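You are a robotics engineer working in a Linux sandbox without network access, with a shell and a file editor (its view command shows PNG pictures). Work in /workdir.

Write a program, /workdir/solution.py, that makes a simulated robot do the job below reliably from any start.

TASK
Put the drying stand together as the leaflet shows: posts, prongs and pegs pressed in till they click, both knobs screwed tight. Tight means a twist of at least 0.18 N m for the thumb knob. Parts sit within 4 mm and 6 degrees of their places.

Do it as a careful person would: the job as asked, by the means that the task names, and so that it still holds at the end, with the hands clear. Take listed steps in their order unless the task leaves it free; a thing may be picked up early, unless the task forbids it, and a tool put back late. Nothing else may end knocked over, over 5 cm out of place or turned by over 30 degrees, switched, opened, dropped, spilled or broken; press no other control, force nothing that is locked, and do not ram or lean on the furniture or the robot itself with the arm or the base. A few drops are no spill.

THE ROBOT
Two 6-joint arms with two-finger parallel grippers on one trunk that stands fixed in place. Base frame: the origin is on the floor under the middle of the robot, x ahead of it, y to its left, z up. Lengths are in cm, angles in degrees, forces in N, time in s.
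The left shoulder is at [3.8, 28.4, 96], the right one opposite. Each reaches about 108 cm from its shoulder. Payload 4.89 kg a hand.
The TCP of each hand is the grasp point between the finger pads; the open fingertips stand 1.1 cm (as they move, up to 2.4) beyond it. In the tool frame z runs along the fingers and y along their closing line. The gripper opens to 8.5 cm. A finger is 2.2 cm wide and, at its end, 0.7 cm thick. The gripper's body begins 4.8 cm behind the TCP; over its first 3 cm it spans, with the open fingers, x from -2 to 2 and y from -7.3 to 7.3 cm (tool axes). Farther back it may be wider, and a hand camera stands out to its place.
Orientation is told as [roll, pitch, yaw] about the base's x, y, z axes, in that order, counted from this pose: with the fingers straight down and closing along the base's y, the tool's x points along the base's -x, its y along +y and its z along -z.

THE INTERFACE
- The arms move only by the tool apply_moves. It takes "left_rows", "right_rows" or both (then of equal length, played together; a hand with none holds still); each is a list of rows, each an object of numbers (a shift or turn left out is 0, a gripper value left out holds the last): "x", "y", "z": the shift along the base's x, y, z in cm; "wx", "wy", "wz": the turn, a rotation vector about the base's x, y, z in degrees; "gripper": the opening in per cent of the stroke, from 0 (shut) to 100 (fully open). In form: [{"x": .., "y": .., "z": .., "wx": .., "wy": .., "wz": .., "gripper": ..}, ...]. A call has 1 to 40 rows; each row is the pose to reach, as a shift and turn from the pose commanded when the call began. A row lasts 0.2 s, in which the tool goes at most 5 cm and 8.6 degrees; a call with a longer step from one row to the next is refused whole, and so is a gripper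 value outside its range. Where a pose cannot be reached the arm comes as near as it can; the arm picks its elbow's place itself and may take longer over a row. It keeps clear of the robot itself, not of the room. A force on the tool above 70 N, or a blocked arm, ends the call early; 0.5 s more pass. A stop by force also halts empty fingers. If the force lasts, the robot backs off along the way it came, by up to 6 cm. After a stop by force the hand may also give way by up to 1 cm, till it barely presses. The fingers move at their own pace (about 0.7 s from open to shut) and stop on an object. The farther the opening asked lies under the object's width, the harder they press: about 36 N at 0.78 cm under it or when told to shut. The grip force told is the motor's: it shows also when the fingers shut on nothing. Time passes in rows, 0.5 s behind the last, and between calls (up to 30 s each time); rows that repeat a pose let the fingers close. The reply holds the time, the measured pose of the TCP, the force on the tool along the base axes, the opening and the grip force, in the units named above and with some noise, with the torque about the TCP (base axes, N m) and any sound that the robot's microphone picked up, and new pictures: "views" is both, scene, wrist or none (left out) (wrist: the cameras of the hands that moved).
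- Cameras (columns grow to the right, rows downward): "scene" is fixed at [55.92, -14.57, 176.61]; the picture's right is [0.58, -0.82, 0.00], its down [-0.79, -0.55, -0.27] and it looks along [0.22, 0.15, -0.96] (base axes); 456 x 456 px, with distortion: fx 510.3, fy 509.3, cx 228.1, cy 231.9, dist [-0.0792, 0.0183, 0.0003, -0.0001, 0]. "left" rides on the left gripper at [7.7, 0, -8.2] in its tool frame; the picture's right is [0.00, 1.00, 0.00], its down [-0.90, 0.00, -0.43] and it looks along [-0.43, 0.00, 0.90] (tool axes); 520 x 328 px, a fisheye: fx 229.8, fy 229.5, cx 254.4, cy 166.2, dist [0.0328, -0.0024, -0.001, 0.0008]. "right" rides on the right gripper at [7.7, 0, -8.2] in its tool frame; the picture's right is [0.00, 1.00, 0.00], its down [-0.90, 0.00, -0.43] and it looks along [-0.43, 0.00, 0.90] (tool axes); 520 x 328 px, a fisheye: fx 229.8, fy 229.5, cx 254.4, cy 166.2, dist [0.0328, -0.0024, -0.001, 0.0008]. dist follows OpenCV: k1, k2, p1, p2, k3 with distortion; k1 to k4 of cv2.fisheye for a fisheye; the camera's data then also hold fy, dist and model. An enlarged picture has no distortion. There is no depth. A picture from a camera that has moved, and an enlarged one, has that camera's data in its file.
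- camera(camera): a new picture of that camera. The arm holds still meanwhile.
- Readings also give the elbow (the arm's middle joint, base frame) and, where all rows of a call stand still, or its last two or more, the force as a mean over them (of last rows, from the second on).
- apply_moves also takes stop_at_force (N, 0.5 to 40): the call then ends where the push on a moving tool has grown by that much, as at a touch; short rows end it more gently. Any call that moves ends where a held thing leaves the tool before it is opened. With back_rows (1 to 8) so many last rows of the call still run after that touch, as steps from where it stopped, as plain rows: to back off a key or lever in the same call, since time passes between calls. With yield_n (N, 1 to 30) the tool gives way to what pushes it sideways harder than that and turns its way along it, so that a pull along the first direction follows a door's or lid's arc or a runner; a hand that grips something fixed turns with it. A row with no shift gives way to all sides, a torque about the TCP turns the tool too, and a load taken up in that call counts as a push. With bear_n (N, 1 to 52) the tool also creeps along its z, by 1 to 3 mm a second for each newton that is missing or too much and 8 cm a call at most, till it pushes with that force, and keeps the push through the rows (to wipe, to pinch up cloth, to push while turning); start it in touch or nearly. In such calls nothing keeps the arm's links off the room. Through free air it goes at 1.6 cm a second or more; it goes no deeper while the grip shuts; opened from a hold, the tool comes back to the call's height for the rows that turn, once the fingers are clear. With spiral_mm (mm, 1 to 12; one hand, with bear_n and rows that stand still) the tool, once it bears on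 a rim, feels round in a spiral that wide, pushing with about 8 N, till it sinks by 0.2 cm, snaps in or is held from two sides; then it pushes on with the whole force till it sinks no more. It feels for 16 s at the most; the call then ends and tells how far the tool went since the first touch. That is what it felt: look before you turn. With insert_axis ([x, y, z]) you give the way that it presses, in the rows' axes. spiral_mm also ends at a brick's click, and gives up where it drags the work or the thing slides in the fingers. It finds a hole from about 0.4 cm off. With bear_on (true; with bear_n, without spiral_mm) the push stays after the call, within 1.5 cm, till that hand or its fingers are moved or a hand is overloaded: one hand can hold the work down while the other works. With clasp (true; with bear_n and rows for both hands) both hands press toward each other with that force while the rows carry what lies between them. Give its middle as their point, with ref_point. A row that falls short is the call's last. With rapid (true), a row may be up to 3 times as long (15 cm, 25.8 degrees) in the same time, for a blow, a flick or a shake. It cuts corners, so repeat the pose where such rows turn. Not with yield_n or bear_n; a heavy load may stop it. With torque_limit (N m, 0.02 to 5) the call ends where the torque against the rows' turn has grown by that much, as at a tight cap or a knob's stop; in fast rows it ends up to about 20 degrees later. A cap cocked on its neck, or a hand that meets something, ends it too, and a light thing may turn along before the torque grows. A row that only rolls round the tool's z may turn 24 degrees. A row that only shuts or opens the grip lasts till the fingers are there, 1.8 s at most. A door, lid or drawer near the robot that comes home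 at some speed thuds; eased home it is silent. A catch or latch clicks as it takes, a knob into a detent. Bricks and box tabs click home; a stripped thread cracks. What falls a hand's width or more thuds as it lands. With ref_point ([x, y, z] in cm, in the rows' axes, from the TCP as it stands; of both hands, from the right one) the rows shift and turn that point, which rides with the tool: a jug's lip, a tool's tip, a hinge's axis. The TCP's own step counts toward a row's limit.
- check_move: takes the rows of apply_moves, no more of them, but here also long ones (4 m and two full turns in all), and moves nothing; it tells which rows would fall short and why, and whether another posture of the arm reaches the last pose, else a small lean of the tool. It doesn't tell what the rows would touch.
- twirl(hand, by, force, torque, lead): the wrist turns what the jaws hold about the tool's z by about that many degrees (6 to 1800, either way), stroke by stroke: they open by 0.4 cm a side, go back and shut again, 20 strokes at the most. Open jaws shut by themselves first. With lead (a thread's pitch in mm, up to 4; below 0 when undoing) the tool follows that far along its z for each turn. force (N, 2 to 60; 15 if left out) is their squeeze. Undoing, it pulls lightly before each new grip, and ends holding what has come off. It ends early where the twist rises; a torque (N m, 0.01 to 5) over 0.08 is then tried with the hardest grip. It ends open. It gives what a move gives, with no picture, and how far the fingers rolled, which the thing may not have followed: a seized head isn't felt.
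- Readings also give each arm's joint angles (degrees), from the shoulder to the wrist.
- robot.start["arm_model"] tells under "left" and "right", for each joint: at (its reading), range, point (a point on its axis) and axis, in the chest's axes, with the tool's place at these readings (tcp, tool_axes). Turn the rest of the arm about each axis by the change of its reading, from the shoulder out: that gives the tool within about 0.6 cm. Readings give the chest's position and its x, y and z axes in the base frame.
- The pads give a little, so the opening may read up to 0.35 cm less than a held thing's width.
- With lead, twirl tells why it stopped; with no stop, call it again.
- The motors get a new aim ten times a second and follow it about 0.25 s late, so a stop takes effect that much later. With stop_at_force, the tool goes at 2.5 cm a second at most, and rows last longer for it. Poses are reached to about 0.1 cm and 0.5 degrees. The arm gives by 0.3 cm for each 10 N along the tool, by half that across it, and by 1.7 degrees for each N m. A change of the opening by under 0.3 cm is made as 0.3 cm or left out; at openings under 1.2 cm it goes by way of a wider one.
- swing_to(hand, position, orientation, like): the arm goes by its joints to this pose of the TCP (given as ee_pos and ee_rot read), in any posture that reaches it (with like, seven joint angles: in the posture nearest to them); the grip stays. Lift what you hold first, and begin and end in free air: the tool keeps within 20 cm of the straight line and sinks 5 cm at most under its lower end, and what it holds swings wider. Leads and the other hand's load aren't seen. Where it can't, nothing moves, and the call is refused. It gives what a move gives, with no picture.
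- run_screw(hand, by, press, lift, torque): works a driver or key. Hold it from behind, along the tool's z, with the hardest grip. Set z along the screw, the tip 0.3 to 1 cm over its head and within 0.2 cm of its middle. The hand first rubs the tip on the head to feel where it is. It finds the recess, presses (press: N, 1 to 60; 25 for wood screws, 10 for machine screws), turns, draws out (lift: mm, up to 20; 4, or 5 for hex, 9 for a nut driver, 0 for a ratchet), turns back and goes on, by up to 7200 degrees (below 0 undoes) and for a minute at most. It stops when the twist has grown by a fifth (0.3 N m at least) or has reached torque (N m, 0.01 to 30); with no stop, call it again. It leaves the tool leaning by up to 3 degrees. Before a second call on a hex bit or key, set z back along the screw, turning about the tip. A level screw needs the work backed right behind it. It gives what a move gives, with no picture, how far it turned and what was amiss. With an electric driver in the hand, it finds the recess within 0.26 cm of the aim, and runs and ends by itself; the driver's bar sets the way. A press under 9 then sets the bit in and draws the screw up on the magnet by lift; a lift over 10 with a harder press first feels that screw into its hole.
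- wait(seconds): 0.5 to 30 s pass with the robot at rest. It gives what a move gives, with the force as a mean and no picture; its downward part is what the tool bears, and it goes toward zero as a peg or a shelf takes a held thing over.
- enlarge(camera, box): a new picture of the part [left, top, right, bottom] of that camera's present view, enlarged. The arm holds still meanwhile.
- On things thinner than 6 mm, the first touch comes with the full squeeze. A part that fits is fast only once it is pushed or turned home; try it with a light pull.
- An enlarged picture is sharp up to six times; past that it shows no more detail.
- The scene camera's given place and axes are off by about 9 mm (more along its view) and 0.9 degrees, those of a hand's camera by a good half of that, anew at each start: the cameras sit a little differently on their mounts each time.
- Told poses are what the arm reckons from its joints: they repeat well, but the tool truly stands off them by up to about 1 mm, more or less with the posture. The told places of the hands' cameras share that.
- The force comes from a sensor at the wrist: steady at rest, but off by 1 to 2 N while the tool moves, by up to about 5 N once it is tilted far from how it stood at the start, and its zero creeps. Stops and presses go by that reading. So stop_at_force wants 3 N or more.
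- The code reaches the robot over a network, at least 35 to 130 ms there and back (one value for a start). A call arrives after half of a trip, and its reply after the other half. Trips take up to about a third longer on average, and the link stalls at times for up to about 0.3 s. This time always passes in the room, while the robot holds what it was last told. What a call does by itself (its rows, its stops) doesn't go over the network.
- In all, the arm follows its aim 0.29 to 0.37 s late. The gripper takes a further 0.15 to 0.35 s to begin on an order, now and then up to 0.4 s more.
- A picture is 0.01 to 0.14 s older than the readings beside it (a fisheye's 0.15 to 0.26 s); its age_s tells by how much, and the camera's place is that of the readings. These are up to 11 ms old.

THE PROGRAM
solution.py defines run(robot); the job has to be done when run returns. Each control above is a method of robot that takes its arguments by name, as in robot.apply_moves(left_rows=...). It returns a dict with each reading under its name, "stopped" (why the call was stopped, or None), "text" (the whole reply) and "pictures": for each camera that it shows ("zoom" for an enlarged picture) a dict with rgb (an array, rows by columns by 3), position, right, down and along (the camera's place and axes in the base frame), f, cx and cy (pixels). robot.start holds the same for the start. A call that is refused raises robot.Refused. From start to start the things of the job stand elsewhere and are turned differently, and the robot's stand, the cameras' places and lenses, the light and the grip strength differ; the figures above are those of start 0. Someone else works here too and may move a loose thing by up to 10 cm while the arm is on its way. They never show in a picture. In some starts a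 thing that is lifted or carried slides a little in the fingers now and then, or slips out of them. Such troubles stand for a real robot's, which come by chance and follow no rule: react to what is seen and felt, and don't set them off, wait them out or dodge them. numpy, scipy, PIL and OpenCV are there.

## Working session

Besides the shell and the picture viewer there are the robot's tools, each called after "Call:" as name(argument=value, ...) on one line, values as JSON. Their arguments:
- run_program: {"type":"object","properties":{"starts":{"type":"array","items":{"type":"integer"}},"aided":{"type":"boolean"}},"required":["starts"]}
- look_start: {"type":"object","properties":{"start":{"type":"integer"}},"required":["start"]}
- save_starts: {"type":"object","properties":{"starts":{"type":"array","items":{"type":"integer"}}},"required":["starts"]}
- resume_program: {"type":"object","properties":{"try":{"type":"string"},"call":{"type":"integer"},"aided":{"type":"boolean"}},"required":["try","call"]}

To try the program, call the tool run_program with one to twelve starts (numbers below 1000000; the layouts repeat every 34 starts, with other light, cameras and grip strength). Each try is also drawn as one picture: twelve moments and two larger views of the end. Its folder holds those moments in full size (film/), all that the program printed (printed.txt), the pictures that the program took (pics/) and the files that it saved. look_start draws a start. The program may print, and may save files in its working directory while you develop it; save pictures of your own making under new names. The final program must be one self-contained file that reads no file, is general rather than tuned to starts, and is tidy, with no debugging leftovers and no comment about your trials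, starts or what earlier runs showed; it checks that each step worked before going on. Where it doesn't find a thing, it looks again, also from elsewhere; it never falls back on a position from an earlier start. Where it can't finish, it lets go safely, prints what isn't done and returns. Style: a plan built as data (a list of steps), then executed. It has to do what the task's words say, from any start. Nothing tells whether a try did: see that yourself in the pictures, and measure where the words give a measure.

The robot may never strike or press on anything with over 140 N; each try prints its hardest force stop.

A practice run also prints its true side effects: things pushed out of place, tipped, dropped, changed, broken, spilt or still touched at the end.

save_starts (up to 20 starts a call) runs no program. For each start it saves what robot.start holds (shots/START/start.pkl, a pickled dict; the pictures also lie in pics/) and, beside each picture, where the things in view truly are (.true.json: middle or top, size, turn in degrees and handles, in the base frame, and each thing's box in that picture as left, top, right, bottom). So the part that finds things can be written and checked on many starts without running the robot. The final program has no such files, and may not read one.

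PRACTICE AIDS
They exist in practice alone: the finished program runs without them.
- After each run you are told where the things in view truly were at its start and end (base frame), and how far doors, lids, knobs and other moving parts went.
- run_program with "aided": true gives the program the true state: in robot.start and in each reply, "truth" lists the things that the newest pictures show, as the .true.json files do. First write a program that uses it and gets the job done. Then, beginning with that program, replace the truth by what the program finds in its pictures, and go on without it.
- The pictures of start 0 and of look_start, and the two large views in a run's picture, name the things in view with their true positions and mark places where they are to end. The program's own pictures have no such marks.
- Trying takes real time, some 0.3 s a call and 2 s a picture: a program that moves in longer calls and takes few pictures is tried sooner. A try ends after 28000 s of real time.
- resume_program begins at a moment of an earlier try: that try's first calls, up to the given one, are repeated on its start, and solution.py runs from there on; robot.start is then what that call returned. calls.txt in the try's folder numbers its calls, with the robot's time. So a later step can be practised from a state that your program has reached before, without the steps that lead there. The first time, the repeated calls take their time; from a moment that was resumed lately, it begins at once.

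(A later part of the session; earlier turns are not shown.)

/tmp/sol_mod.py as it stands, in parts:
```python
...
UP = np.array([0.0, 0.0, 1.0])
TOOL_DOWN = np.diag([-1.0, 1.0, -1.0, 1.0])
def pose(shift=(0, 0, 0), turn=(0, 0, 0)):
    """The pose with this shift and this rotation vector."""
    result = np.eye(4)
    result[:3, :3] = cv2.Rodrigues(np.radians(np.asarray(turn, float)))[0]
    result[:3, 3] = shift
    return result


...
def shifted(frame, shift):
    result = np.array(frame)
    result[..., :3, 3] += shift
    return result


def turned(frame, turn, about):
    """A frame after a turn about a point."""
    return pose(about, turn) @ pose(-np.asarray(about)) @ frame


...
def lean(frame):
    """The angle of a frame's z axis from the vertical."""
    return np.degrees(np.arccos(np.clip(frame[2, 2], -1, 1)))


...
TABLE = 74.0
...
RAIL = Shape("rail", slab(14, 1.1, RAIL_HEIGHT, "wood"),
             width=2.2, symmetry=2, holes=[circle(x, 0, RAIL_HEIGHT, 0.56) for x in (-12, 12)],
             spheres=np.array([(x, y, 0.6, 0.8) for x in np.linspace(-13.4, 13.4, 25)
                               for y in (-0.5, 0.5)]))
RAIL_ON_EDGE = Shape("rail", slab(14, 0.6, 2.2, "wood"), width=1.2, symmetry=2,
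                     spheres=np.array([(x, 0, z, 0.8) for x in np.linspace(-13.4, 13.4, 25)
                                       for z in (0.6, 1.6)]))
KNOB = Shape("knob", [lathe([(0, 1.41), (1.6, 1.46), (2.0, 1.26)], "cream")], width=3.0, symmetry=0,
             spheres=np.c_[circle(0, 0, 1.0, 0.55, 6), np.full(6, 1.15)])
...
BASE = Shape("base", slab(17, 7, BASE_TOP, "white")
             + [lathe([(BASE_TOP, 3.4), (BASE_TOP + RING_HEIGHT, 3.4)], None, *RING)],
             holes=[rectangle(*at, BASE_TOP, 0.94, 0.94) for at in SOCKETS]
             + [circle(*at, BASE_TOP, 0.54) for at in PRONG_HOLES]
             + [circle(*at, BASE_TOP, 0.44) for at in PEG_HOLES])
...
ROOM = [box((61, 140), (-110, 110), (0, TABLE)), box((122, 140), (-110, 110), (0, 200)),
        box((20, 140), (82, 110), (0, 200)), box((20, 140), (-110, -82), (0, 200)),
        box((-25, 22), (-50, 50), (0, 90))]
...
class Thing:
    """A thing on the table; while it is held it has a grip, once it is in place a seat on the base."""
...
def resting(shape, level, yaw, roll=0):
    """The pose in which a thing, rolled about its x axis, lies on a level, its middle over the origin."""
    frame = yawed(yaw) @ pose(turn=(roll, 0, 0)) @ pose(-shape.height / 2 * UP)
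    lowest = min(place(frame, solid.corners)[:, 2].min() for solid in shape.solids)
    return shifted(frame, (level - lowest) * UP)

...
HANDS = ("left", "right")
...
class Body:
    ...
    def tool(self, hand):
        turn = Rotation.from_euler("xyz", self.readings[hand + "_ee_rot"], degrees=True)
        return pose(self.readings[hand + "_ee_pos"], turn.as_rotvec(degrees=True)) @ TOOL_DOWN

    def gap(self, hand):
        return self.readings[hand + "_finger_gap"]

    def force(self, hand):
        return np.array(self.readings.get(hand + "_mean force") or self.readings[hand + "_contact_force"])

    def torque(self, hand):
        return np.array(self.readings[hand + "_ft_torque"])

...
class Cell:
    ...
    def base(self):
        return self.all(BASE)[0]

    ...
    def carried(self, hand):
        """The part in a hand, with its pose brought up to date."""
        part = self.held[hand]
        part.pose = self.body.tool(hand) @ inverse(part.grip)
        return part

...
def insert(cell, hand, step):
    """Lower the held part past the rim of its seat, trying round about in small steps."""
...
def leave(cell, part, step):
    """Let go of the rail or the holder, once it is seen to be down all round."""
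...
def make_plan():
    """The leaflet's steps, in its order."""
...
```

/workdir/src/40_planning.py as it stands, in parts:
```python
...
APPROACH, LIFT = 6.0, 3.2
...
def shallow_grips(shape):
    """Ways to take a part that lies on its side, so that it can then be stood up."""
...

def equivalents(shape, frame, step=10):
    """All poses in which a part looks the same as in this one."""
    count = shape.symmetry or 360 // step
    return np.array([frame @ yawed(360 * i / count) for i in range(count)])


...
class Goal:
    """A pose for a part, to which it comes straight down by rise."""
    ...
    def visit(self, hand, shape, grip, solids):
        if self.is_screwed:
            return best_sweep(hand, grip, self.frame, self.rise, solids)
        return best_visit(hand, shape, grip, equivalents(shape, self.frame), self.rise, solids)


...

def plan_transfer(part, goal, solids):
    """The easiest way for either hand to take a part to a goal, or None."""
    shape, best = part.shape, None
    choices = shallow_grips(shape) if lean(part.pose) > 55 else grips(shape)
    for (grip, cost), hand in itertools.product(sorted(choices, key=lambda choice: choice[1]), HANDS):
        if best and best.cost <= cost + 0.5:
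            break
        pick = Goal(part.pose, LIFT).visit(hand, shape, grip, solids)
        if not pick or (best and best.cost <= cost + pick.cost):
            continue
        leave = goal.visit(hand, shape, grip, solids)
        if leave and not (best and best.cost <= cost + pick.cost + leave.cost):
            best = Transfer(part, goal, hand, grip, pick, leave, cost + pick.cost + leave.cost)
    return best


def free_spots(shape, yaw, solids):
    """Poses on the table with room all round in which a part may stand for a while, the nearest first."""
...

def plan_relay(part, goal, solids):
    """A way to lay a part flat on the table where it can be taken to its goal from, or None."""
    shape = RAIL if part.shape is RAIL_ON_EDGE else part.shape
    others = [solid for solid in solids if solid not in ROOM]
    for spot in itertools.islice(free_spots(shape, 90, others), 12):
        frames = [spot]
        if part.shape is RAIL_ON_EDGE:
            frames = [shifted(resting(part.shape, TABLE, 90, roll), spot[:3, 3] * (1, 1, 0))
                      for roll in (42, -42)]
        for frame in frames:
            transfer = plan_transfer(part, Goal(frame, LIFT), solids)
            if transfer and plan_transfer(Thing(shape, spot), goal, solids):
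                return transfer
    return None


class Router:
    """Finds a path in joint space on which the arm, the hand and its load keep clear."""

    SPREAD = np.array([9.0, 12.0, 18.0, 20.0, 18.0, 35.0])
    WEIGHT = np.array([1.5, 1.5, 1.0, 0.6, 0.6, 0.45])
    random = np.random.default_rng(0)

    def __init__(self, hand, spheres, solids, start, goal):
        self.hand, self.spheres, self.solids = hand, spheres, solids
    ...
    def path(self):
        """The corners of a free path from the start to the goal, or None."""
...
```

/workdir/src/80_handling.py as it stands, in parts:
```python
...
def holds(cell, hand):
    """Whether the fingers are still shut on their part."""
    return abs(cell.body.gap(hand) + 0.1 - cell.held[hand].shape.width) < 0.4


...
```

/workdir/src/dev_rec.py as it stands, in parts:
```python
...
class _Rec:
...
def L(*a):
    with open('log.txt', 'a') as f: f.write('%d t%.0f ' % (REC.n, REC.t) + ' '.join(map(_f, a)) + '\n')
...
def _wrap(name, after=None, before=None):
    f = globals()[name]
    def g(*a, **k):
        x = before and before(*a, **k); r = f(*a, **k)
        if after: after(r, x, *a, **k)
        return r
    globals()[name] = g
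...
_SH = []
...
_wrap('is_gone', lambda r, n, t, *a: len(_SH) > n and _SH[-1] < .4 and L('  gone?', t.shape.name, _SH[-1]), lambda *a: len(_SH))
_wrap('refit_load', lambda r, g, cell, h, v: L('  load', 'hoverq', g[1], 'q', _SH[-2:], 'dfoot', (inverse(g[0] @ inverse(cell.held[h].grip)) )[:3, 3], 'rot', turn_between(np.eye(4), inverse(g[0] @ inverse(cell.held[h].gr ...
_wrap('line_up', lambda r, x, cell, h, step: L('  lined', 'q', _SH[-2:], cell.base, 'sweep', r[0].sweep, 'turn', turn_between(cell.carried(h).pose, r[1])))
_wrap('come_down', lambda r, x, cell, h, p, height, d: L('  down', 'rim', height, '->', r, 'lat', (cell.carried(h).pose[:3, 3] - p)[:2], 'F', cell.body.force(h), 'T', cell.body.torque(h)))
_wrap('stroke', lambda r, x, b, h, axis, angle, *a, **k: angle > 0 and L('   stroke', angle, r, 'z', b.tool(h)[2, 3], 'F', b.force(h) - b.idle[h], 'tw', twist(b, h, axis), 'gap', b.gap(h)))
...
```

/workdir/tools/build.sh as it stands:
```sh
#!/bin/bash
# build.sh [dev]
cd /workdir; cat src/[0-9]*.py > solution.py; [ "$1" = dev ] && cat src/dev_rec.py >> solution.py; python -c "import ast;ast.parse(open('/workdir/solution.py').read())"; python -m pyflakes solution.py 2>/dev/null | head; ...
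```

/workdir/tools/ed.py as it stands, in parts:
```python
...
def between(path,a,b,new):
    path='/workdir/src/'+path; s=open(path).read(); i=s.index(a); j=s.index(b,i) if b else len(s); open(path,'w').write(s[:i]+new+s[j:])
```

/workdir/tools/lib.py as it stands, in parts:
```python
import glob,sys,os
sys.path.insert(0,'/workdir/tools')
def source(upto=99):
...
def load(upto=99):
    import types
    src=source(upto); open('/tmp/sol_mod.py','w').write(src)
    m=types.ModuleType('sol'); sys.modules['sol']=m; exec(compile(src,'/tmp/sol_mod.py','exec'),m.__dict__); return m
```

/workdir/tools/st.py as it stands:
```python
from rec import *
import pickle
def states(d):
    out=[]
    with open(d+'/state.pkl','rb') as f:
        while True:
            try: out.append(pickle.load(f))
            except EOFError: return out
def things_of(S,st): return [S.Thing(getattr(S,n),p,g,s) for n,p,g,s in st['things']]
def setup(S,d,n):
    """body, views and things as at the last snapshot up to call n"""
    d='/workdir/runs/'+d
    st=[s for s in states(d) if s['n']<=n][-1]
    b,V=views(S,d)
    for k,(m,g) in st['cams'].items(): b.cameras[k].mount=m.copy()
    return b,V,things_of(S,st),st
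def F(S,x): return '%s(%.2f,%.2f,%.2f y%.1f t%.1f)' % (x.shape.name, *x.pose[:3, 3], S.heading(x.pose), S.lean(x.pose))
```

View /workdir/pics/sheet.png

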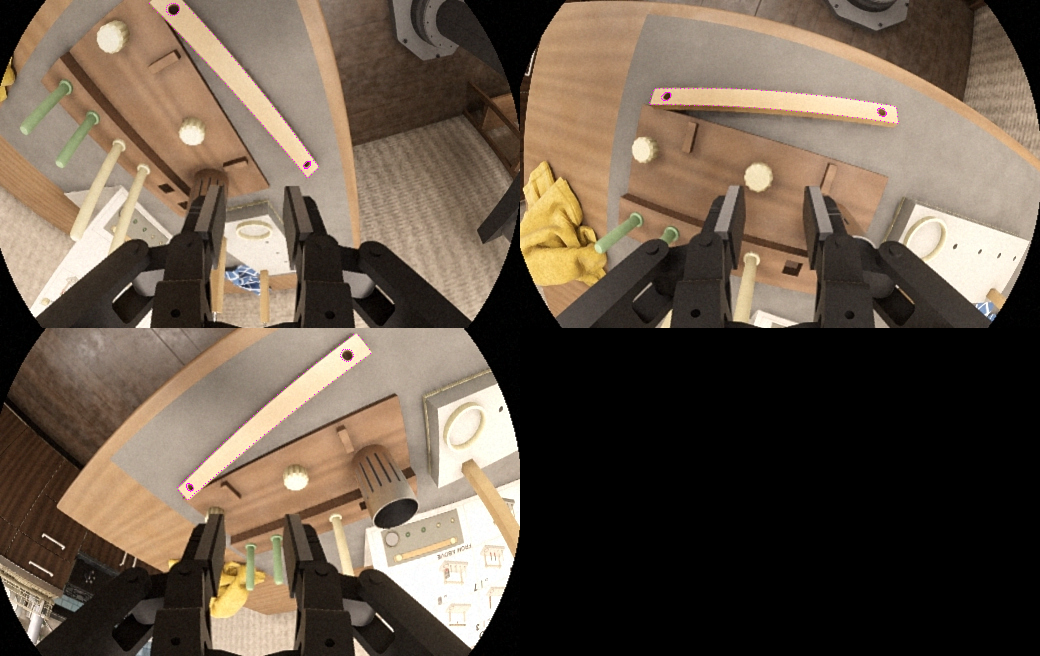

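```bash
cd /workdir; python - <<'EOF'
import sys; sys.path.insert(0,'/workdir/tools'); from ed import *
sub('40_planning.py','''def plan_transfer(part, goal, solids):
    """The easiest way for either hand to take a part to a goal, or None."""
    shape, best = part.shape, None
    choices = shallow_grips(shape) if lean(part.pose) > 55 else grips(shape)
''','''def plan_transfer(part, goal, solids, choices=None):
    """The easiest way for either hand to take a part to a goal, by one of these grips; or None."""
    shape, best = part.shape, None
    choices = choices or (shallow_grips(shape) if lean(part.pose) > 55 else grips(shape))
''')
sub('40_planning.py','''def equivalents(''','''def corner_grips(shape):
    """Ways to take a part that leans by its corners, so that it can then be laid flat."""
    middle = shape.height / 2 * UP
    return [(turned(grip, (roll, 0, 0), middle), cost + abs(roll) / 15)
            for grip, cost in grips(shape) for roll in (13, -13, 26, -26) if cost < 1.6]


def equivalents(''')
between('40_planning.py','def plan_relay','class Router','''def plan_relay(part, goal, solids):
    """A way to lay a part flat on the table where it can be taken to its goal from, or None."""
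    shape = RAIL if part.shape is RAIL_ON_EDGE else part.shape
    ways = [(roll, None) for roll in ((42, -42) if part.shape is RAIL_ON_EDGE else (0,))]
    if part.shape in (RAIL, KNOB) and 4 < lean(part.pose) < 55:
        ways.append((0, corner_grips(shape)))
    spots = itertools.islice(free_spots(shape, 90, [solid for solid in solids if solid not in ROOM]), 12)
    for spot in spots:
        if not plan_transfer(Thing(shape, spot), goal, solids):
            continue
        for roll, choices in ways:
            frame = shifted(resting(part.shape, TABLE + 0.3 * bool(choices), 90, roll), spot[:3, 3] * (1, 1, 0))
            transfer = plan_transfer(part, Goal(frame, LIFT), solids, choices)
            if transfer:
                return transfer
    return None


''')
sub('80_handling.py','return abs(cell.body.gap(hand) + 0.1 - cell.held[hand].shape.width) < 0.4','return abs(cell.body.gap(hand) - cell.held[hand].shape.width) < 0.45')
EOF
cd tools; cat > t18.py <<'EOF'
from st import *
import time
S=load(); globals().update({k:v for k,v in vars(S).items() if not k.startswith('__')})
b,V,W,st=setup(S,'020_start10',107)
rail=[t for t in W if t.shape.name=='rail'][0]; base=[t for t in W if t.shape is BASE][0]
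W[2].pose=base.pose@make_plan()[1].seat
sol=ROOM+[s for t in W if t is not rail for s in t.solids]
goal=make_plan()[2].goal(base); t0=time.time()
for grip,c in grips(RAIL):
    for h in HANDS:
        l=goal.visit(h,RAIL,grip,sol)
        if l: print(h,'tilt %.0f'%lean(grip@TOOL_DOWN),grip[:3,3].round(1),l and round(l.cost,1),end='; ')
t=plan_relay(rail,goal,sol); print(time.time()-t0)
if t: print(t.hand,t.cost,t.grip.round(2),t.goal.frame.round(2),t.pick.tool.round(2),t.leave.tool.round(2))
EOF
python t18.py | cut -c1-900 | head -40
```

```text
left tilt 22 [-5.9  0.   2.4] 1.5; left tilt 22 [-5.9  0.   3. ] 1.7; left tilt 22 [-4.9  0.   2.4] 1.6; left tilt 22 [-4.9  0.   3. ] 1.8; left tilt 22 [-7.4  0.   2.4] 1.4; left tilt 22 [-7.4  0.   3. ] 1.5; left tilt 22 [-3.4  0.   2.4] 1.8; left tilt 22 [-3.4  0.   3. ] 1.9; left tilt 22 [-0.9  0.   2.4] 2.2; left tilt 31 [-6.2  0.   2.3] 1.1; left tilt 31 [-6.2  0.   2.9] 1.2; left tilt 31 [-5.2  0.   2.3] 1.2; left tilt 31 [-5.2  0.   2.9] 1.3; left tilt 31 [-7.7  0.   2.3] 1.1; left tilt 31 [-7.7  0.   2.9] 1.2; left tilt 31 [-3.7  0.   2.3] 1.2; left tilt 31 [-3.7  0.   2.9] 1.4; left tilt 31 [-1.2  0.   2.3] 1.4; left tilt 31 [-1.2  0.   2.9] 1.5; left tilt 39 [-6.5  0.   2.3] 0.9; left tilt 39 [-6.5  0.   2.9] 1.0; left tilt 39 [-5.5  0.   2.3] 0.9; left tilt 39 [-5.5  0.   2.9] 1.0; left tilt 39 [-8.   0.   2.3] 0.9; left tilt 39 [-8.   0.   2.9] 0.9; left tilt 39 [-4.   0.   
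right 3.1177258813662148 [[-1.    0.    0.   -5.  ]
 [ 0.    0.97 -0.22  0.48]
 [ 0.   -0.22 -0.97  2.67]
 [ 0.    0.    0.    1.  ]] [[ 0.  -1.   0.  72. ]
 [ 1.   0.   0.   0. ]
 [ 0.   0.   1.  74.3]
 [ 0.   0.   0.   1. ]] [[-2.200e-01  9.500e-01  2.300e-01  7.361e+01]
 [ 9.800e-01  2.100e-01  6.000e-02 -1.697e+01]
 [ 1.000e-02  2.400e-01 -9.700e-01  7.710e+01]
 [ 0.000e+00  0.000e+00  0.000e+00  1.000e+00]] [[-0.   -0.97  0.22 71.52]
 [-1.    0.   -0.   -5.  ]
 [ 0.   -0.22 -0.97 76.97]
 [ 0.    0.    0.    1.  ]]
```

```bash
cd /workdir
python - <<'EOF'
import sys; sys.path.insert(0,'/workdir/tools'); from ed import *
sub('dev_rec.py',"_wrap('refit_load', lambda r, g, cell, h, v: L('  load', 'hoverq', g[1], 'q', _SH[-2:],","_AG = []\n_wrap('agreement', lambda r, x, *a: _AG.append(r))\n_wrap('refit_load', lambda r, g, cell, h, v: L('  load', 'a', [_AG.pop(0) for _ in list(_AG)],")
sub('dev_rec.py',"_wrap('come_down', lambda r, x, cell, h, p, height, d: L('  down', 'rim', height, '->', r, 'lat', (cell.carried(h).pose[:3, 3] - p)[:2], 'F', cell.body.force(h), 'T', cell.body.torque(h)))","_wrap('lower', lambda r, x, cell, h, p, lowest, f: L('  down', f, '->', r, 'lat', (cell.carried(h).pose[:3, 3] - p)[:2], 'F', cell.body.force(h) - cell.body.idle[h]))")
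EOF
tools/build.sh dev
```

```text
2165 solution.py
```

Call:
run_program(starts=[1,2,3,4,5,6,7,9,10,12,13,15], aided=true)

```text
start 1: the program ran to its end; ended at 1767 s after 758 calls; force stops 0; side effects: none; picture: runs/021_start1/film.png
truly, at the start (base frame, cm): drying stand base middle [81.2, 21.5, 76.1], turned -89.0 degrees; cloth rail middle [76.2, -16.5, 76.4], turned -90.0 degrees; chopstick holder middle [81.3, -6.5, 79.2], turned 180.0 degrees; wooden post middle [87.7, -4.0, 84.3], turned -90.0 degrees; thumb knob middle [81.7, -16.2, 75.8], turned -160.0 degrees; wooden post middle [87.7, -9.0, 84.3], turned -90.0 degrees; thumb knob middle [65.6, -12.8, 75.0], turned 133.0 degrees; bottle prong middle [87.7, -14.0, 82.6], turned 180.0 degrees; bottle prong middle [87.7, -19.0, 82.6], turned 180.0 degrees; glass peg middle [87.7, -24.0, 79.8], turned 180.0 degrees; glass peg middle [87.7, -29.0, 79.8], turned 180.0 degrees; parts board middle [82.5, -16.5, 75.3], turned -90.0 degrees; tea towel middle [99.6, 48.2, 75.7], its own corners [[103.4, 61.0, 74.1], [100.6, 51.7, 74.1], [88.6, 39.0, 74.1], [109.9, 42.6, 74.1]], 30% lying open; yellow t-shirt middle [98.5, -45.8, 77.2], its own corners (two of the hem, then the upper outer ends) [[97.9, -37.9, 74.1], [98.8, -45.2, 74.1], [88.6, -50.7, 74.1], [106.1, -40.4, 74.1]], the middle of its top edge [96.1, -54.2, 74.5], 20% lying open
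truly, at the end (base frame, cm): drying stand base middle [81.2, 21.5, 76.1], turned -89.0 degrees; cloth rail middle [85.8, 21.6, 92.5], turned -89.0 degrees; chopstick holder middle [80.9, 0.0, 77.3], turned -176.0 degrees; wooden post middle [85.6, 33.6, 84.3], turned -91.0 degrees; thumb knob middle [85.6, 33.6, 94.0], turned 18.0 degrees; wooden post middle [85.9, 9.6, 84.4], turned -179.0 degrees; thumb knob middle [85.9, 9.7, 94.1], turned -48.0 degrees; bottle prong middle [78.0, 35.2, 83.4], turned -139.0 degrees; bottle prong middle [78.1, 28.4, 83.4], turned -149.0 degrees; glass peg middle [87.6, -24.1, 79.8], turned -178.0 degrees; glass peg middle [78.2, 21.6, 80.7], turned -172.0 degrees
Not done: peg 2, holder (the peg does not go in).
['502:the holder is not where it was', '676:stopped in row 7 (left hand): the held thing left ', '1636:the peg does not go in', '1686:the peg does not go in', '1736:the peg does not go in'] wall 3711 cpu 205

start 2: the program ran to its end; ended at 1692 s after 715 calls; force stops 0; side effects: none; picture: runs/021_start2/film.png
truly, at the start (base frame, cm): drying stand base middle [80.6, 18.7, 76.1], turned 7.0 degrees; cloth rail middle [76.2, -16.5, 76.4], turned -90.0 degrees; chopstick holder middle [81.3, -6.5, 79.2], turned 180.0 degrees; wooden post middle [87.7, -4.0, 84.3], turned -90.0 degrees; thumb knob middle [69.7, -17.3, 75.0], turned 67.0 degrees; wooden post middle [87.7, -9.0, 84.3], turned -90.0 degrees; thumb knob middle [82.9, -17.0, 75.8], turned 115.0 degrees; bottle prong middle [87.7, -14.0, 82.6], turned 180.0 degrees; bottle prong middle [87.7, -19.0, 82.6], turned 180.0 degrees; glass peg middle [87.7, -24.0, 79.8], turned 180.0 degrees; glass peg middle [87.7, -29.0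, 79.8], turned 180.0 degrees
truly, at the end (base frame, cm): drying stand base middle [80.4, 19.6, 76.1], turned 7.0 degrees; cloth rail middle [79.9, 24.2, 92.4], turned 7.0 degrees; chopstick holder middle [93.9, 18.2, 81.8], turned -107.0 degrees; wooden post middle [91.7, 25.6, 84.3], turned 7.0 degrees; thumb knob middle [91.7, 25.6, 94.0], turned 155.0 degrees; wooden post middle [68.0, 22.6, 84.3], turned -83.0 degrees; thumb knob middle [68.0, 22.6, 94.0], turned -102.0 degrees; bottle prong middle [73.9, 15.7, 83.4], turned 107.0 degrees; bottle prong middle [67.1, 14.8, 83.4], turned -164.0 degrees; glass peg middle [87.4, 17.4, 80.6], turned -142.0 degrees; glass peg middle [80.6, 16.6, 80.6], turned -92.0 degrees
The drying stand is put together.
['247:the prong is not where it was', '508:the fingers have missed the knob', '779:the knob is nowhere to be seen', '1423:stopped in row 12 (right hand): the held thing lef'] wall 3140 cpu 195

start 3: the program ran to its end; ended at 1169 s after 554 calls; force stops 0; side effects: none; picture: runs/021_start3/film.png
truly, at the start (base frame, cm): drying stand base middle [81.3, 27.8, 76.1], turned -91.0 degrees; cloth rail middle [76.2, -6.5, 76.4], turned -90.0 degrees; chopstick holder middle [81.3, 3.5, 79.2], turned 180.0 degrees; wooden post middle [87.7, 6.0, 84.3], turned -90.0 degrees; thumb knob middle [65.3, -5.2, 75.0], turned -4.0 degrees; wooden post middle [87.7, 1.0, 84.3], turned -90.0 degrees; thumb knob middle [69.2, -10.8, 75.0], turned 60.0 degrees; bottle prong middle [87.7, -4.0, 82.6], turned 180.0 degrees; bottle prong middle [87.7, -9.0, 82.6], turned 180.0 degrees; glass peg middle [87.7, -14.0, 79.8], turned 180.0 degrees; glass peg middle [87.7, -19.0, 79.8], turned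 180.0 degrees
truly, at the end (base frame, cm): drying stand base middle [81.4, 27.8, 76.1], turned -91.0 degrees; cloth rail middle [86.0, 27.7, 92.4], turned -91.0 degrees; chopstick holder middle [78.2, 14.7, 81.8], turned -175.0 degrees; wooden post middle [85.9, 15.8, 84.3], turned -1.0 degrees; thumb knob middle [85.9, 15.8, 94.0], turned 172.0 degrees; wooden post middle [86.2, 39.8, 84.3], turned -91.0 degrees; thumb knob middle [86.2, 39.8, 94.0], turned -121.0 degrees; bottle prong middle [78.6, 41.7, 83.4], turned -151.0 degrees; bottle prong middle [78.5, 34.9, 83.4], turned -151.0 degrees; glass peg middle [78.4, 28.1, 80.7], turned -151.0 degrees; glass peg middle [78.4, 21.3, 80.7], turned -161.0 degrees
The drying stand is put together.
['262:the rail has caught on one side', '1110:the holder does not go in'] wall 2447 cpu 49

start 4: the program ran to its end; ended at 1159 s after 539 calls; force stops 0; side effects: none; picture: runs/021_start4/film.png
truly, at the start (base frame, cm): drying stand base middle [76.3, 39.6, 76.1], turned 103.0 degrees; cloth rail middle [70.9, -11.6, 74.6], turned -98.0 degrees; chopstick holder middle [74.9, 10.4, 79.2], turned -78.0 degrees; wooden post middle [87.7, 11.0, 84.3], turned -90.0 degrees; thumb knob middle [78.1, -11.5, 75.8], turned -165.0 degrees; wooden post middle [87.7, 6.0, 84.3], turned -90.0 degrees; thumb knob middle [83.2, -1.6, 75.8], turned 143.0 degrees; bottle prong middle [87.7, 1.0, 82.6], turned 180.0 degrees; bottle prong middle [87.7, -4.0, 82.6], turned 180.0 degrees; glass peg middle [87.7, -9.0, 79.8], turned 180.0 degrees; glass peg middle [87.7, -14.0, 79.8], turned 180.0 degrees; parts board middle [82.5, -1.5, 75.3], turned -90.0 degrees; yellow t-shirt middle [98.5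, -30.8, 77.2], its own corners (two of the hem, then the upper outer ends) [[97.9, -22.9, 74.1], [98.8, -30.2, 74.1], [88.6, -35.7, 74.1], [106.1, -25.4, 74.1]], the middle of its top edge [96.1, -39.2, 74.5], 20% lying open
truly, at the end (base frame, cm): drying stand base middle [76.5, 39.6, 76.1], turned 103.0 degrees; cloth rail middle [72.0, 38.5, 92.4], turned 104.0 degrees; chopstick holder middle [76.3, 53.2, 81.8], turned -159.0 degrees; wooden post middle [74.8, 26.9, 84.3], turned -77.0 degrees; thumb knob middle [74.8, 26.9, 94.0], turned 79.0 degrees; wooden post middle [69.2, 50.2, 84.3], turned 13.0 degrees; thumb knob middle [69.2, 50.2, 94.0], turned -46.0 degrees; bottle prong middle [82.6, 26.9, 83.4], turned 93.0 degrees; bottle prong middle [81.0, 33.5, 83.4], turned -157.0 degrees; glass peg middle [79.4, 40.1, 80.7], turned 93.0 degrees; glass peg middle [77.8, 46.8, 80.6], turned -27.0 degrees
The drying stand is put together.
['231:the post does not click'] wall 2298 cpu 49

start 5: the program ran to its end; ended at 410 s after 194 calls; force stops 0; side effects: none; picture: runs/021_start5/film.png
truly, at the start (base frame, cm): drying stand base middle [80.5, 26.5, 76.1], turned -173.0 degrees; cloth rail middle [76.2, -11.5, 76.4], turned -90.0 degrees; chopstick holder middle [81.3, -1.5, 79.2], turned 180.0 degrees; wooden post middle [87.7, 1.0, 84.3], turned -90.0 degrees; thumb knob middle [69.3, -20.9, 75.0], turned 28.0 degrees; wooden post middle [87.7, -4.0, 84.3], turned -90.0 degrees; thumb knob middle [68.5, -8.7, 75.0], turned 163.0 degrees; bottle prong middle [87.7, -9.0, 82.6], turned 180.0 degrees; bottle prong middle [87.7, -14.0, 82.6], turned 180.0 degrees; glass peg middle [87.7, -19.0, 79.8], turned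 180.0 degrees; glass peg middle [87.7, -24.0, 79.8], turned 180.0 degrees; parts board middle [82.5, -11.5, 75.3], turned -90.0 degrees
truly, at the end (base frame, cm): drying stand base middle [80.5, 26.5, 76.1], turned -173.0 degrees; cloth rail middle [76.1, -11.7, 76.4], turned -90.0 degrees; chopstick holder middle [81.3, -1.5, 79.2], turned 180.0 degrees; wooden post middle [92.9, 23.4, 84.3], turned -83.0 degrees; thumb knob middle [69.3, -20.9, 75.0], turned 28.0 degrees; wooden post middle [69.1, 20.5, 84.3], turned -173.0 degrees; thumb knob middle [68.5, -8.7, 75.0], turned 163.0 degrees; bottle prong middle [87.7, -9.0, 82.6], turned 180.0 degrees; bottle prong middle [87.7, -14.0, 82.6], turned 180.0 degrees; glass peg middle [87.7, -19.0, 79.8], turned 180.0 degrees; glass peg middle [87.7, -24.0, 79.8], turned 180.0 degrees
Not done: rail, knob 1, knob 2, prong 1, prong 2, peg 1, peg 2, holder (the rail does not go in).
['231:the prong is not where it was', '264:the prong is not where it was', '371:the rail does not go in'] wall 744 cpu 47

start 6: the program ran to its end; ended at 1269 s after 585 calls; force stops 0; side effects: none; picture: runs/021_start6/film.png
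truly, at the start (base frame, cm): drying stand base middle [81.6, 27.0, 76.1], turned 3.0 degrees; cloth rail middle [76.2, -11.5, 76.4], turned -90.0 degrees; chopstick holder middle [81.3, -1.5, 79.2], turned 180.0 degrees; wooden post middle [87.7, 1.0, 84.3], turned -90.0 degrees; thumb knob middle [71.3, -18.9, 75.0], turned 46.0 degrees; wooden post middle [87.7, -4.0, 84.3], turned -90.0 degrees; thumb knob middle [80.3, -13.6, 75.8], turned -105.0 degrees; bottle prong middle [87.7, -9.0, 82.6], turned 180.0 degrees; bottle prong middle [87.7, -14.0, 82.6], turned 180.0 degrees; glass peg middle [87.7, -19.0, 79.8], turned 180.0 degrees; glass peg middle [87.7, -24.0, 79.8], turned 180.0 degrees
truly, at the end (base frame, cm): drying stand base middle [81.6, 27.1, 76.1], turned 2.0 degrees; cloth rail middle [81.5, 31.8, 92.4], turned 2.0 degrees; chopstick holder middle [94.9, 24.5, 81.8], turned -112.0 degrees; wooden post middle [93.4, 32.1, 84.3], turned 2.0 degrees; thumb knob middle [69.5, 31.2, 94.0], turned -148.0 degrees; wooden post middle [69.5, 31.2, 84.3], turned -88.0 degrees; thumb knob middle [93.4, 32.1, 94.0], turned -28.0 degrees; bottle prong middle [67.9, 23.6, 83.4], turned -152.0 degrees; bottle prong middle [74.7, 23.8, 83.4], turned -158.0 degrees; glass peg middle [81.5, 24.1, 80.7], turned -50.0 degrees; glass peg middle [88.3, 24.4, 80.7], turned -147.0 degrees
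The drying stand is put together.
['538:the fingers have missed the knob'] wall 2710 cpu 49

start 7: the program ran to its end; ended at 309 s after 134 calls; force stops 0; side effects: none; picture: runs/021_start7/film.png
truly, at the start (base frame, cm): drying stand base middle [79.9, 13.9, 76.1], turned -176.0 degrees; cloth rail middle [76.2, -21.5, 76.4], turned -90.0 degrees; chopstick holder middle [81.3, -11.5, 79.2], turned 180.0 degrees; wooden post middle [87.7, -9.0, 84.3], turned -90.0 degrees; thumb knob middle [64.4, -23.0, 75.0], turned -5.0 degrees; wooden post middle [87.7, -14.0, 84.3], turned -90.0 degrees; thumb knob middle [81.7, -33.5, 75.8], turned 180.0 degrees; bottle prong middle [87.7, -19.0, 82.6], turned 180.0 degrees; bottle prong middle [87.7, -24.0, 82.6], turned 180.0 degrees; glass peg middle [87.7, -29.0, 79.8], turned 180.0 degrees; glass peg middle [87.7, -34.0, 79.8], turned 180.0 degrees
truly, at the end (base frame, cm): drying stand base middle [79.9, 13.9, 76.1], turned -176.0 degrees; cloth rail middle [76.2, -21.5, 76.4], turned -90.0 degrees; chopstick holder middle [81.3, -11.5, 79.2], turned 180.0 degrees; wooden post middle [68.2, 8.5, 84.3], turned -176.0 degrees; thumb knob middle [64.4, -23.0, 75.0], turned -5.0 degrees; wooden post middle [90.5, 10.9, 78.3], turned 163.0 degrees; thumb knob middle [81.7, -33.5, 75.8], turned 180.0 degrees; bottle prong middle [87.7, -19.0, 82.6], turned 180.0 degrees; bottle prong middle [87.7, -24.0, 82.6], turned 180.0 degrees; glass peg middle [87.7, -29.0, 79.8], turned 180.0 degrees; glass peg middle [87.7, -34.0, 79.8], turned 180.0 degrees
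Not done: post 2, rail, knob 1, knob 2, prong 1, prong 2, peg 1, peg 2, holder (no way to take the post to its place).
['187:stopped in row 9 (left hand): the held thing left ', '238:no way to take the post to its place', '299:no way to take the post to its place'] wall 617 cpu 61

start 9: the program ran to its end; ended at 1075 s after 494 calls; force stops 0; side effects: none; picture: runs/021_start9/film.png
truly, at the start (base frame, cm): drying stand base middle [77.1, 26.5, 76.1], turned -82.0 degrees; cloth rail middle [70.8, -15.4, 75.1], turned 103.0 degrees; chopstick holder middle [81.3, -1.5, 79.2], turned 180.0 degrees; wooden post middle [87.7, 1.0, 84.3], turned -90.0 degrees; thumb knob middle [79.6, -14.4, 75.8], turned -17.0 degrees; wooden post middle [87.7, -4.0, 84.3], turned -90.0 degrees; thumb knob middle [82.5, -8.0, 75.8], turned 98.0 degrees; bottle prong middle [87.7, -9.0, 82.6], turned 180.0 degrees; bottle prong middle [87.7, -14.0, 82.6], turned 180.0 degrees; glass peg middle [87.7, -19.0, 79.8], turned 180.0 degrees; glass peg middle [87.7, -24.0, 79.8], turned 180.0 degrees; parts board middle [82.5, -11.5, 75.3], turned -90.0 degrees; yellow t-shirt middle [98.5, -40.8, 77.2], its own corners (two of the hem, then the upper outer ends) [[97.9, -32.9, 74.1], [98.8, -40.2, 74.1], [88.6, -45.7, 74.1], [106.1, -35.4, 74.1]], the middle of its top edge [96.1, -49.2, 74.5], 20% lying open
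truly, at the end (base frame, cm): drying stand base middle [77.2, 26.5, 76.1], turned -82.0 degrees; cloth rail middle [81.7, 27.1, 92.5], turned 97.0 degrees; chopstick holder middle [75.9, 12.9, 81.8], turned -167.0 degrees; wooden post middle [83.3, 15.2, 84.4], turned 8.0 degrees; thumb knob middle [83.3, 15.3, 94.1], turned 117.0 degrees; wooden post middle [80.1, 39.0, 84.3], turned -82.0 degrees; thumb knob middle [80.1, 39.0, 94.0], turned 49.0 degrees; bottle prong middle [72.4, 39.7, 83.4], turned -152.0 degrees; bottle prong middle [73.3, 33.0, 83.4], turned -142.0 degrees; glass peg middle [75.1, 19.5, 80.6], turned -152.0 degrees; glass peg middle [74.2, 26.2, 80.6], turned -162.0 degrees
The drying stand is put together.
['537:the peg is not where it was'] wall 2218 cpu 56

start 10: the program ran to its end; ended at 2367 s after 1091 calls; force stops 0; side effects: none; picture: runs/021_start10/film.png
truly, at the start (base frame, cm): drying stand base middle [87.8, 14.3, 76.1], turned -90.0 degrees; cloth rail middle [75.1, -21.6, 75.0], turned 102.0 degrees; chopstick holder middle [86.3, -11.5, 79.2], turned -180.0 degrees; wooden post middle [92.7, -9.0, 84.3], turned -90.0 degrees; thumb knob middle [83.1, -20.9, 75.8], turned -107.0 degrees; wooden post middle [92.7, -14.0, 84.3], turned -90.0 degrees; thumb knob middle [84.0, -34.6, 75.8], turned -91.0 degrees; bottle prong middle [92.7, -19.0, 82.6], turned -180.0 degrees; bottle prong middle [92.7, -24.0, 82.6], turned -180.0 degrees; glass peg middle [92.7, -29.0, 79.8], turned -180.0 degrees; glass peg middle [92.7, -34.0, 79.8], turned -180.0 degrees
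truly, at the end (base frame, cm): drying stand base middle [88.6, 14.1, 76.1], turned -94.0 degrees; cloth rail middle [93.2, 13.8, 92.4], turned 86.0 degrees; chopstick holder middle [84.8, 1.1, 81.8], turned -164.0 degrees; wooden post middle [94.0, 25.8, 84.3], turned -94.0 degrees; thumb knob middle [92.4, 1.9, 94.0], turned -72.0 degrees; wooden post middle [92.4, 1.9, 84.3], turned 176.0 degrees; thumb knob middle [94.0, 25.8, 94.0], turned -21.0 degrees; bottle prong middle [86.5, 28.1, 83.4], turned -155.0 degrees; bottle prong middle [86.0, 21.3, 83.4], turned -144.0 degrees; glass peg middle [85.6, 14.5, 80.6], turned -134.0 degrees; glass peg middle [85.2, 7.7, 80.6], turned -154.0 degrees
The drying stand is put together.
['327:the rail has caught on one side', '793:the fingers have missed the knob', '1099:the knob is nowhere to be seen', '1465:the fingers have missed the knob', '1769:the knob is nowhere to be seen'] wall 4385 cpu 318

start 12: the program ran to its end; ended at 1271 s after 601 calls; force stops 0; side effects: none; picture: runs/021_start12/film.png
truly, at the start (base frame, cm): drying stand base middle [81.9, 29.6, 76.1], turned -98.0 degrees; cloth rail middle [67.2, -10.1, 74.6], turned 88.0 degrees; chopstick holder middle [81.3, 3.5, 79.2], turned 180.0 degrees; wooden post middle [87.7, 6.0, 84.3], turned -90.0 degrees; thumb knob middle [72.1, -19.7, 75.0], turned -7.0 degrees; wooden post middle [87.7, 1.0, 84.3], turned -90.0 degrees; thumb knob middle [83.7, -21.5, 75.8], turned -75.0 degrees; bottle prong middle [87.7, -4.0, 82.6], turned 180.0 degrees; bottle prong middle [87.7, -9.0, 82.6], turned 180.0 degrees; glass peg middle [87.7, -14.0, 79.8], turned 180.0 degrees; glass peg middle [87.7, -19.0, 79.8], turned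 180.0 degrees
truly, at the end (base frame, cm): drying stand base middle [82.3, 29.2, 76.1], turned -95.0 degrees; cloth rail middle [86.9, 28.8, 92.4], turned -95.0 degrees; chopstick holder middle [78.2, 16.3, 81.8], turned -169.0 degrees; wooden post middle [85.9, 16.9, 84.3], turned -5.0 degrees; thumb knob middle [85.9, 16.9, 94.0], turned 84.0 degrees; wooden post middle [87.8, 40.8, 84.3], turned -95.0 degrees; thumb knob middle [87.8, 40.8, 94.0], turned 5.0 degrees; bottle prong middle [80.4, 43.2, 83.4], turned -147.0 degrees; bottle prong middle [79.9, 36.4, 83.4], turned -155.0 degrees; glass peg middle [79.3, 29.7, 80.7], turned -145.0 degrees; glass peg middle [78.8, 22.9, 80.7], turned -155.0 degrees
The drying stand is put together.
['886:the prong does not go in', '1074:the peg does not go in', '1126:the peg does not go in', '1166:the holder is not where it was'] wall 2506 cpu 54

start 13: the program ran to its end; ended at 1619 s after 787 calls; force stops 0; side effects: none; picture: runs/021_start13/film.png
truly, at the start (base frame, cm): drying stand base middle [76.1, 28.9, 76.1], turned -94.0 degrees; cloth rail middle [71.9, -13.9, 75.1], turned -86.0 degrees; chopstick holder middle [81.3, -1.5, 79.2], turned 180.0 degrees; wooden post middle [87.7, 1.0, 84.3], turned -90.0 degrees; thumb knob middle [82.5, -7.3, 75.8], turned -77.0 degrees; wooden post middle [87.7, -4.0, 84.3], turned -90.0 degrees; thumb knob middle [80.8, -21.8, 75.8], turned -153.0 degrees; bottle prong middle [87.7, -9.0, 82.6], turned 180.0 degrees; bottle prong middle [87.7, -14.0, 82.6], turned 180.0 degrees; glass peg middle [87.7, -19.0, 79.8], turned 180.0 degrees; glass peg middle [87.7, -24.0, 79.8], turned 180.0 degrees; parts board middle [82.5,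 -11.5, 75.3], turned -90.0 degrees; yellow t-shirt middle [98.5, -40.8, 77.2], its own corners (two of the hem, then the upper outer ends) [[97.9, -32.9, 74.1], [98.8, -40.2, 74.1], [88.6, -45.7, 74.1], [106.1, -35.4, 74.1]], the middle of its top edge [96.1, -49.2, 74.5], 20% lying open
truly, at the end (base frame, cm): drying stand base middle [76.3, 29.1, 76.1], turned -93.0 degrees; cloth rail middle [80.9, 29.0, 92.5], turned -93.0 degrees; chopstick holder middle [72.6, 16.0, 81.8], turned -173.0 degrees; wooden post middle [80.3, 17.0, 84.4], turned -2.0 degrees; thumb knob middle [81.4, 40.9, 94.0], turned -174.0 degrees; wooden post middle [81.4, 40.9, 84.3], turned -94.0 degrees; thumb knob middle [80.3, 17.0, 94.1], turned -25.0 degrees; bottle prong middle [73.9, 43.0, 83.4], turned -143.0 degrees; bottle prong middle [73.6, 36.2, 83.4], turned -143.0 degrees; glass peg middle [73.3, 29.4, 80.7], turned -133.0 degrees; glass peg middle [73.0, 22.7, 80.7], turned -142.0 degrees
The drying stand is put together.
['890:the fingers have missed the knob', '1279:the peg does not go in', '1385:the peg does not go in', '1439:the peg does not go in', '1557:the holder does not go in'] wall 3275 cpu 60

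start 15: the program ran to its end; ended at 1084 s after 441 calls; force stops 0; side effects: none; picture: runs/021_start15/film.png
truly, at the start (base frame, cm): drying stand base middle [87.6, 14.0, 76.1], turned -94.0 degrees; cloth rail middle [81.2, -21.5, 76.4], turned -90.0 degrees; chopstick holder middle [86.3, -11.5, 79.2], turned 180.0 degrees; wooden post middle [92.7, -9.0, 84.3], turned -90.0 degrees; thumb knob middle [73.8, -29.4, 75.0], turned -75.0 degrees; wooden post middle [92.7, -14.0, 84.3], turned -90.0 degrees; thumb knob middle [88.2, -17.9, 75.8], turned -18.0 degrees; bottle prong middle [92.7, -19.0, 82.6], turned 180.0 degrees; bottle prong middle [92.7, -24.0, 82.6], turned 180.0 degrees; glass peg middle [92.7, -29.0, 79.8], turned 180.0 degrees; glass peg middle [92.7, -34.0, 79.8], turned 180.0 degrees
truly, at the end (base frame, cm): drying stand base middle [88.4, 13.7, 76.1], turned -92.0 degrees; cloth rail middle [92.8, 13.5, 92.4], turned -92.0 degrees; chopstick holder middle [86.3, -11.5, 79.2], turned 180.0 degrees; wooden post middle [93.3, 25.6, 84.3], turned -92.0 degrees; thumb knob middle [92.6, 1.6, 94.0], turned 41.0 degrees; wooden post middle [92.6, 1.6, 84.3], turned 179.0 degrees; thumb knob middle [88.2, -17.9, 75.8], turned -18.0 degrees; bottle prong middle [92.7, -19.0, 82.6], turned 180.0 degrees; bottle prong middle [92.7, -24.0, 82.6], turned 180.0 degrees; glass peg middle [92.7, -29.0, 79.8], turned 180.0 degrees; glass peg middle [92.7, -34.0, 79.8], turned 180.0 degrees
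Not done: knob 1, knob 2, prong 1, prong 2, peg 1, peg 2, holder (the fingers have missed the knob).
['314:the rail has caught on one side', '542:the fingers have missed the knob', '796:the knob is nowhere to be seen', '1079:the fingers have missed the knob'] wall 1999 cpu 181
```

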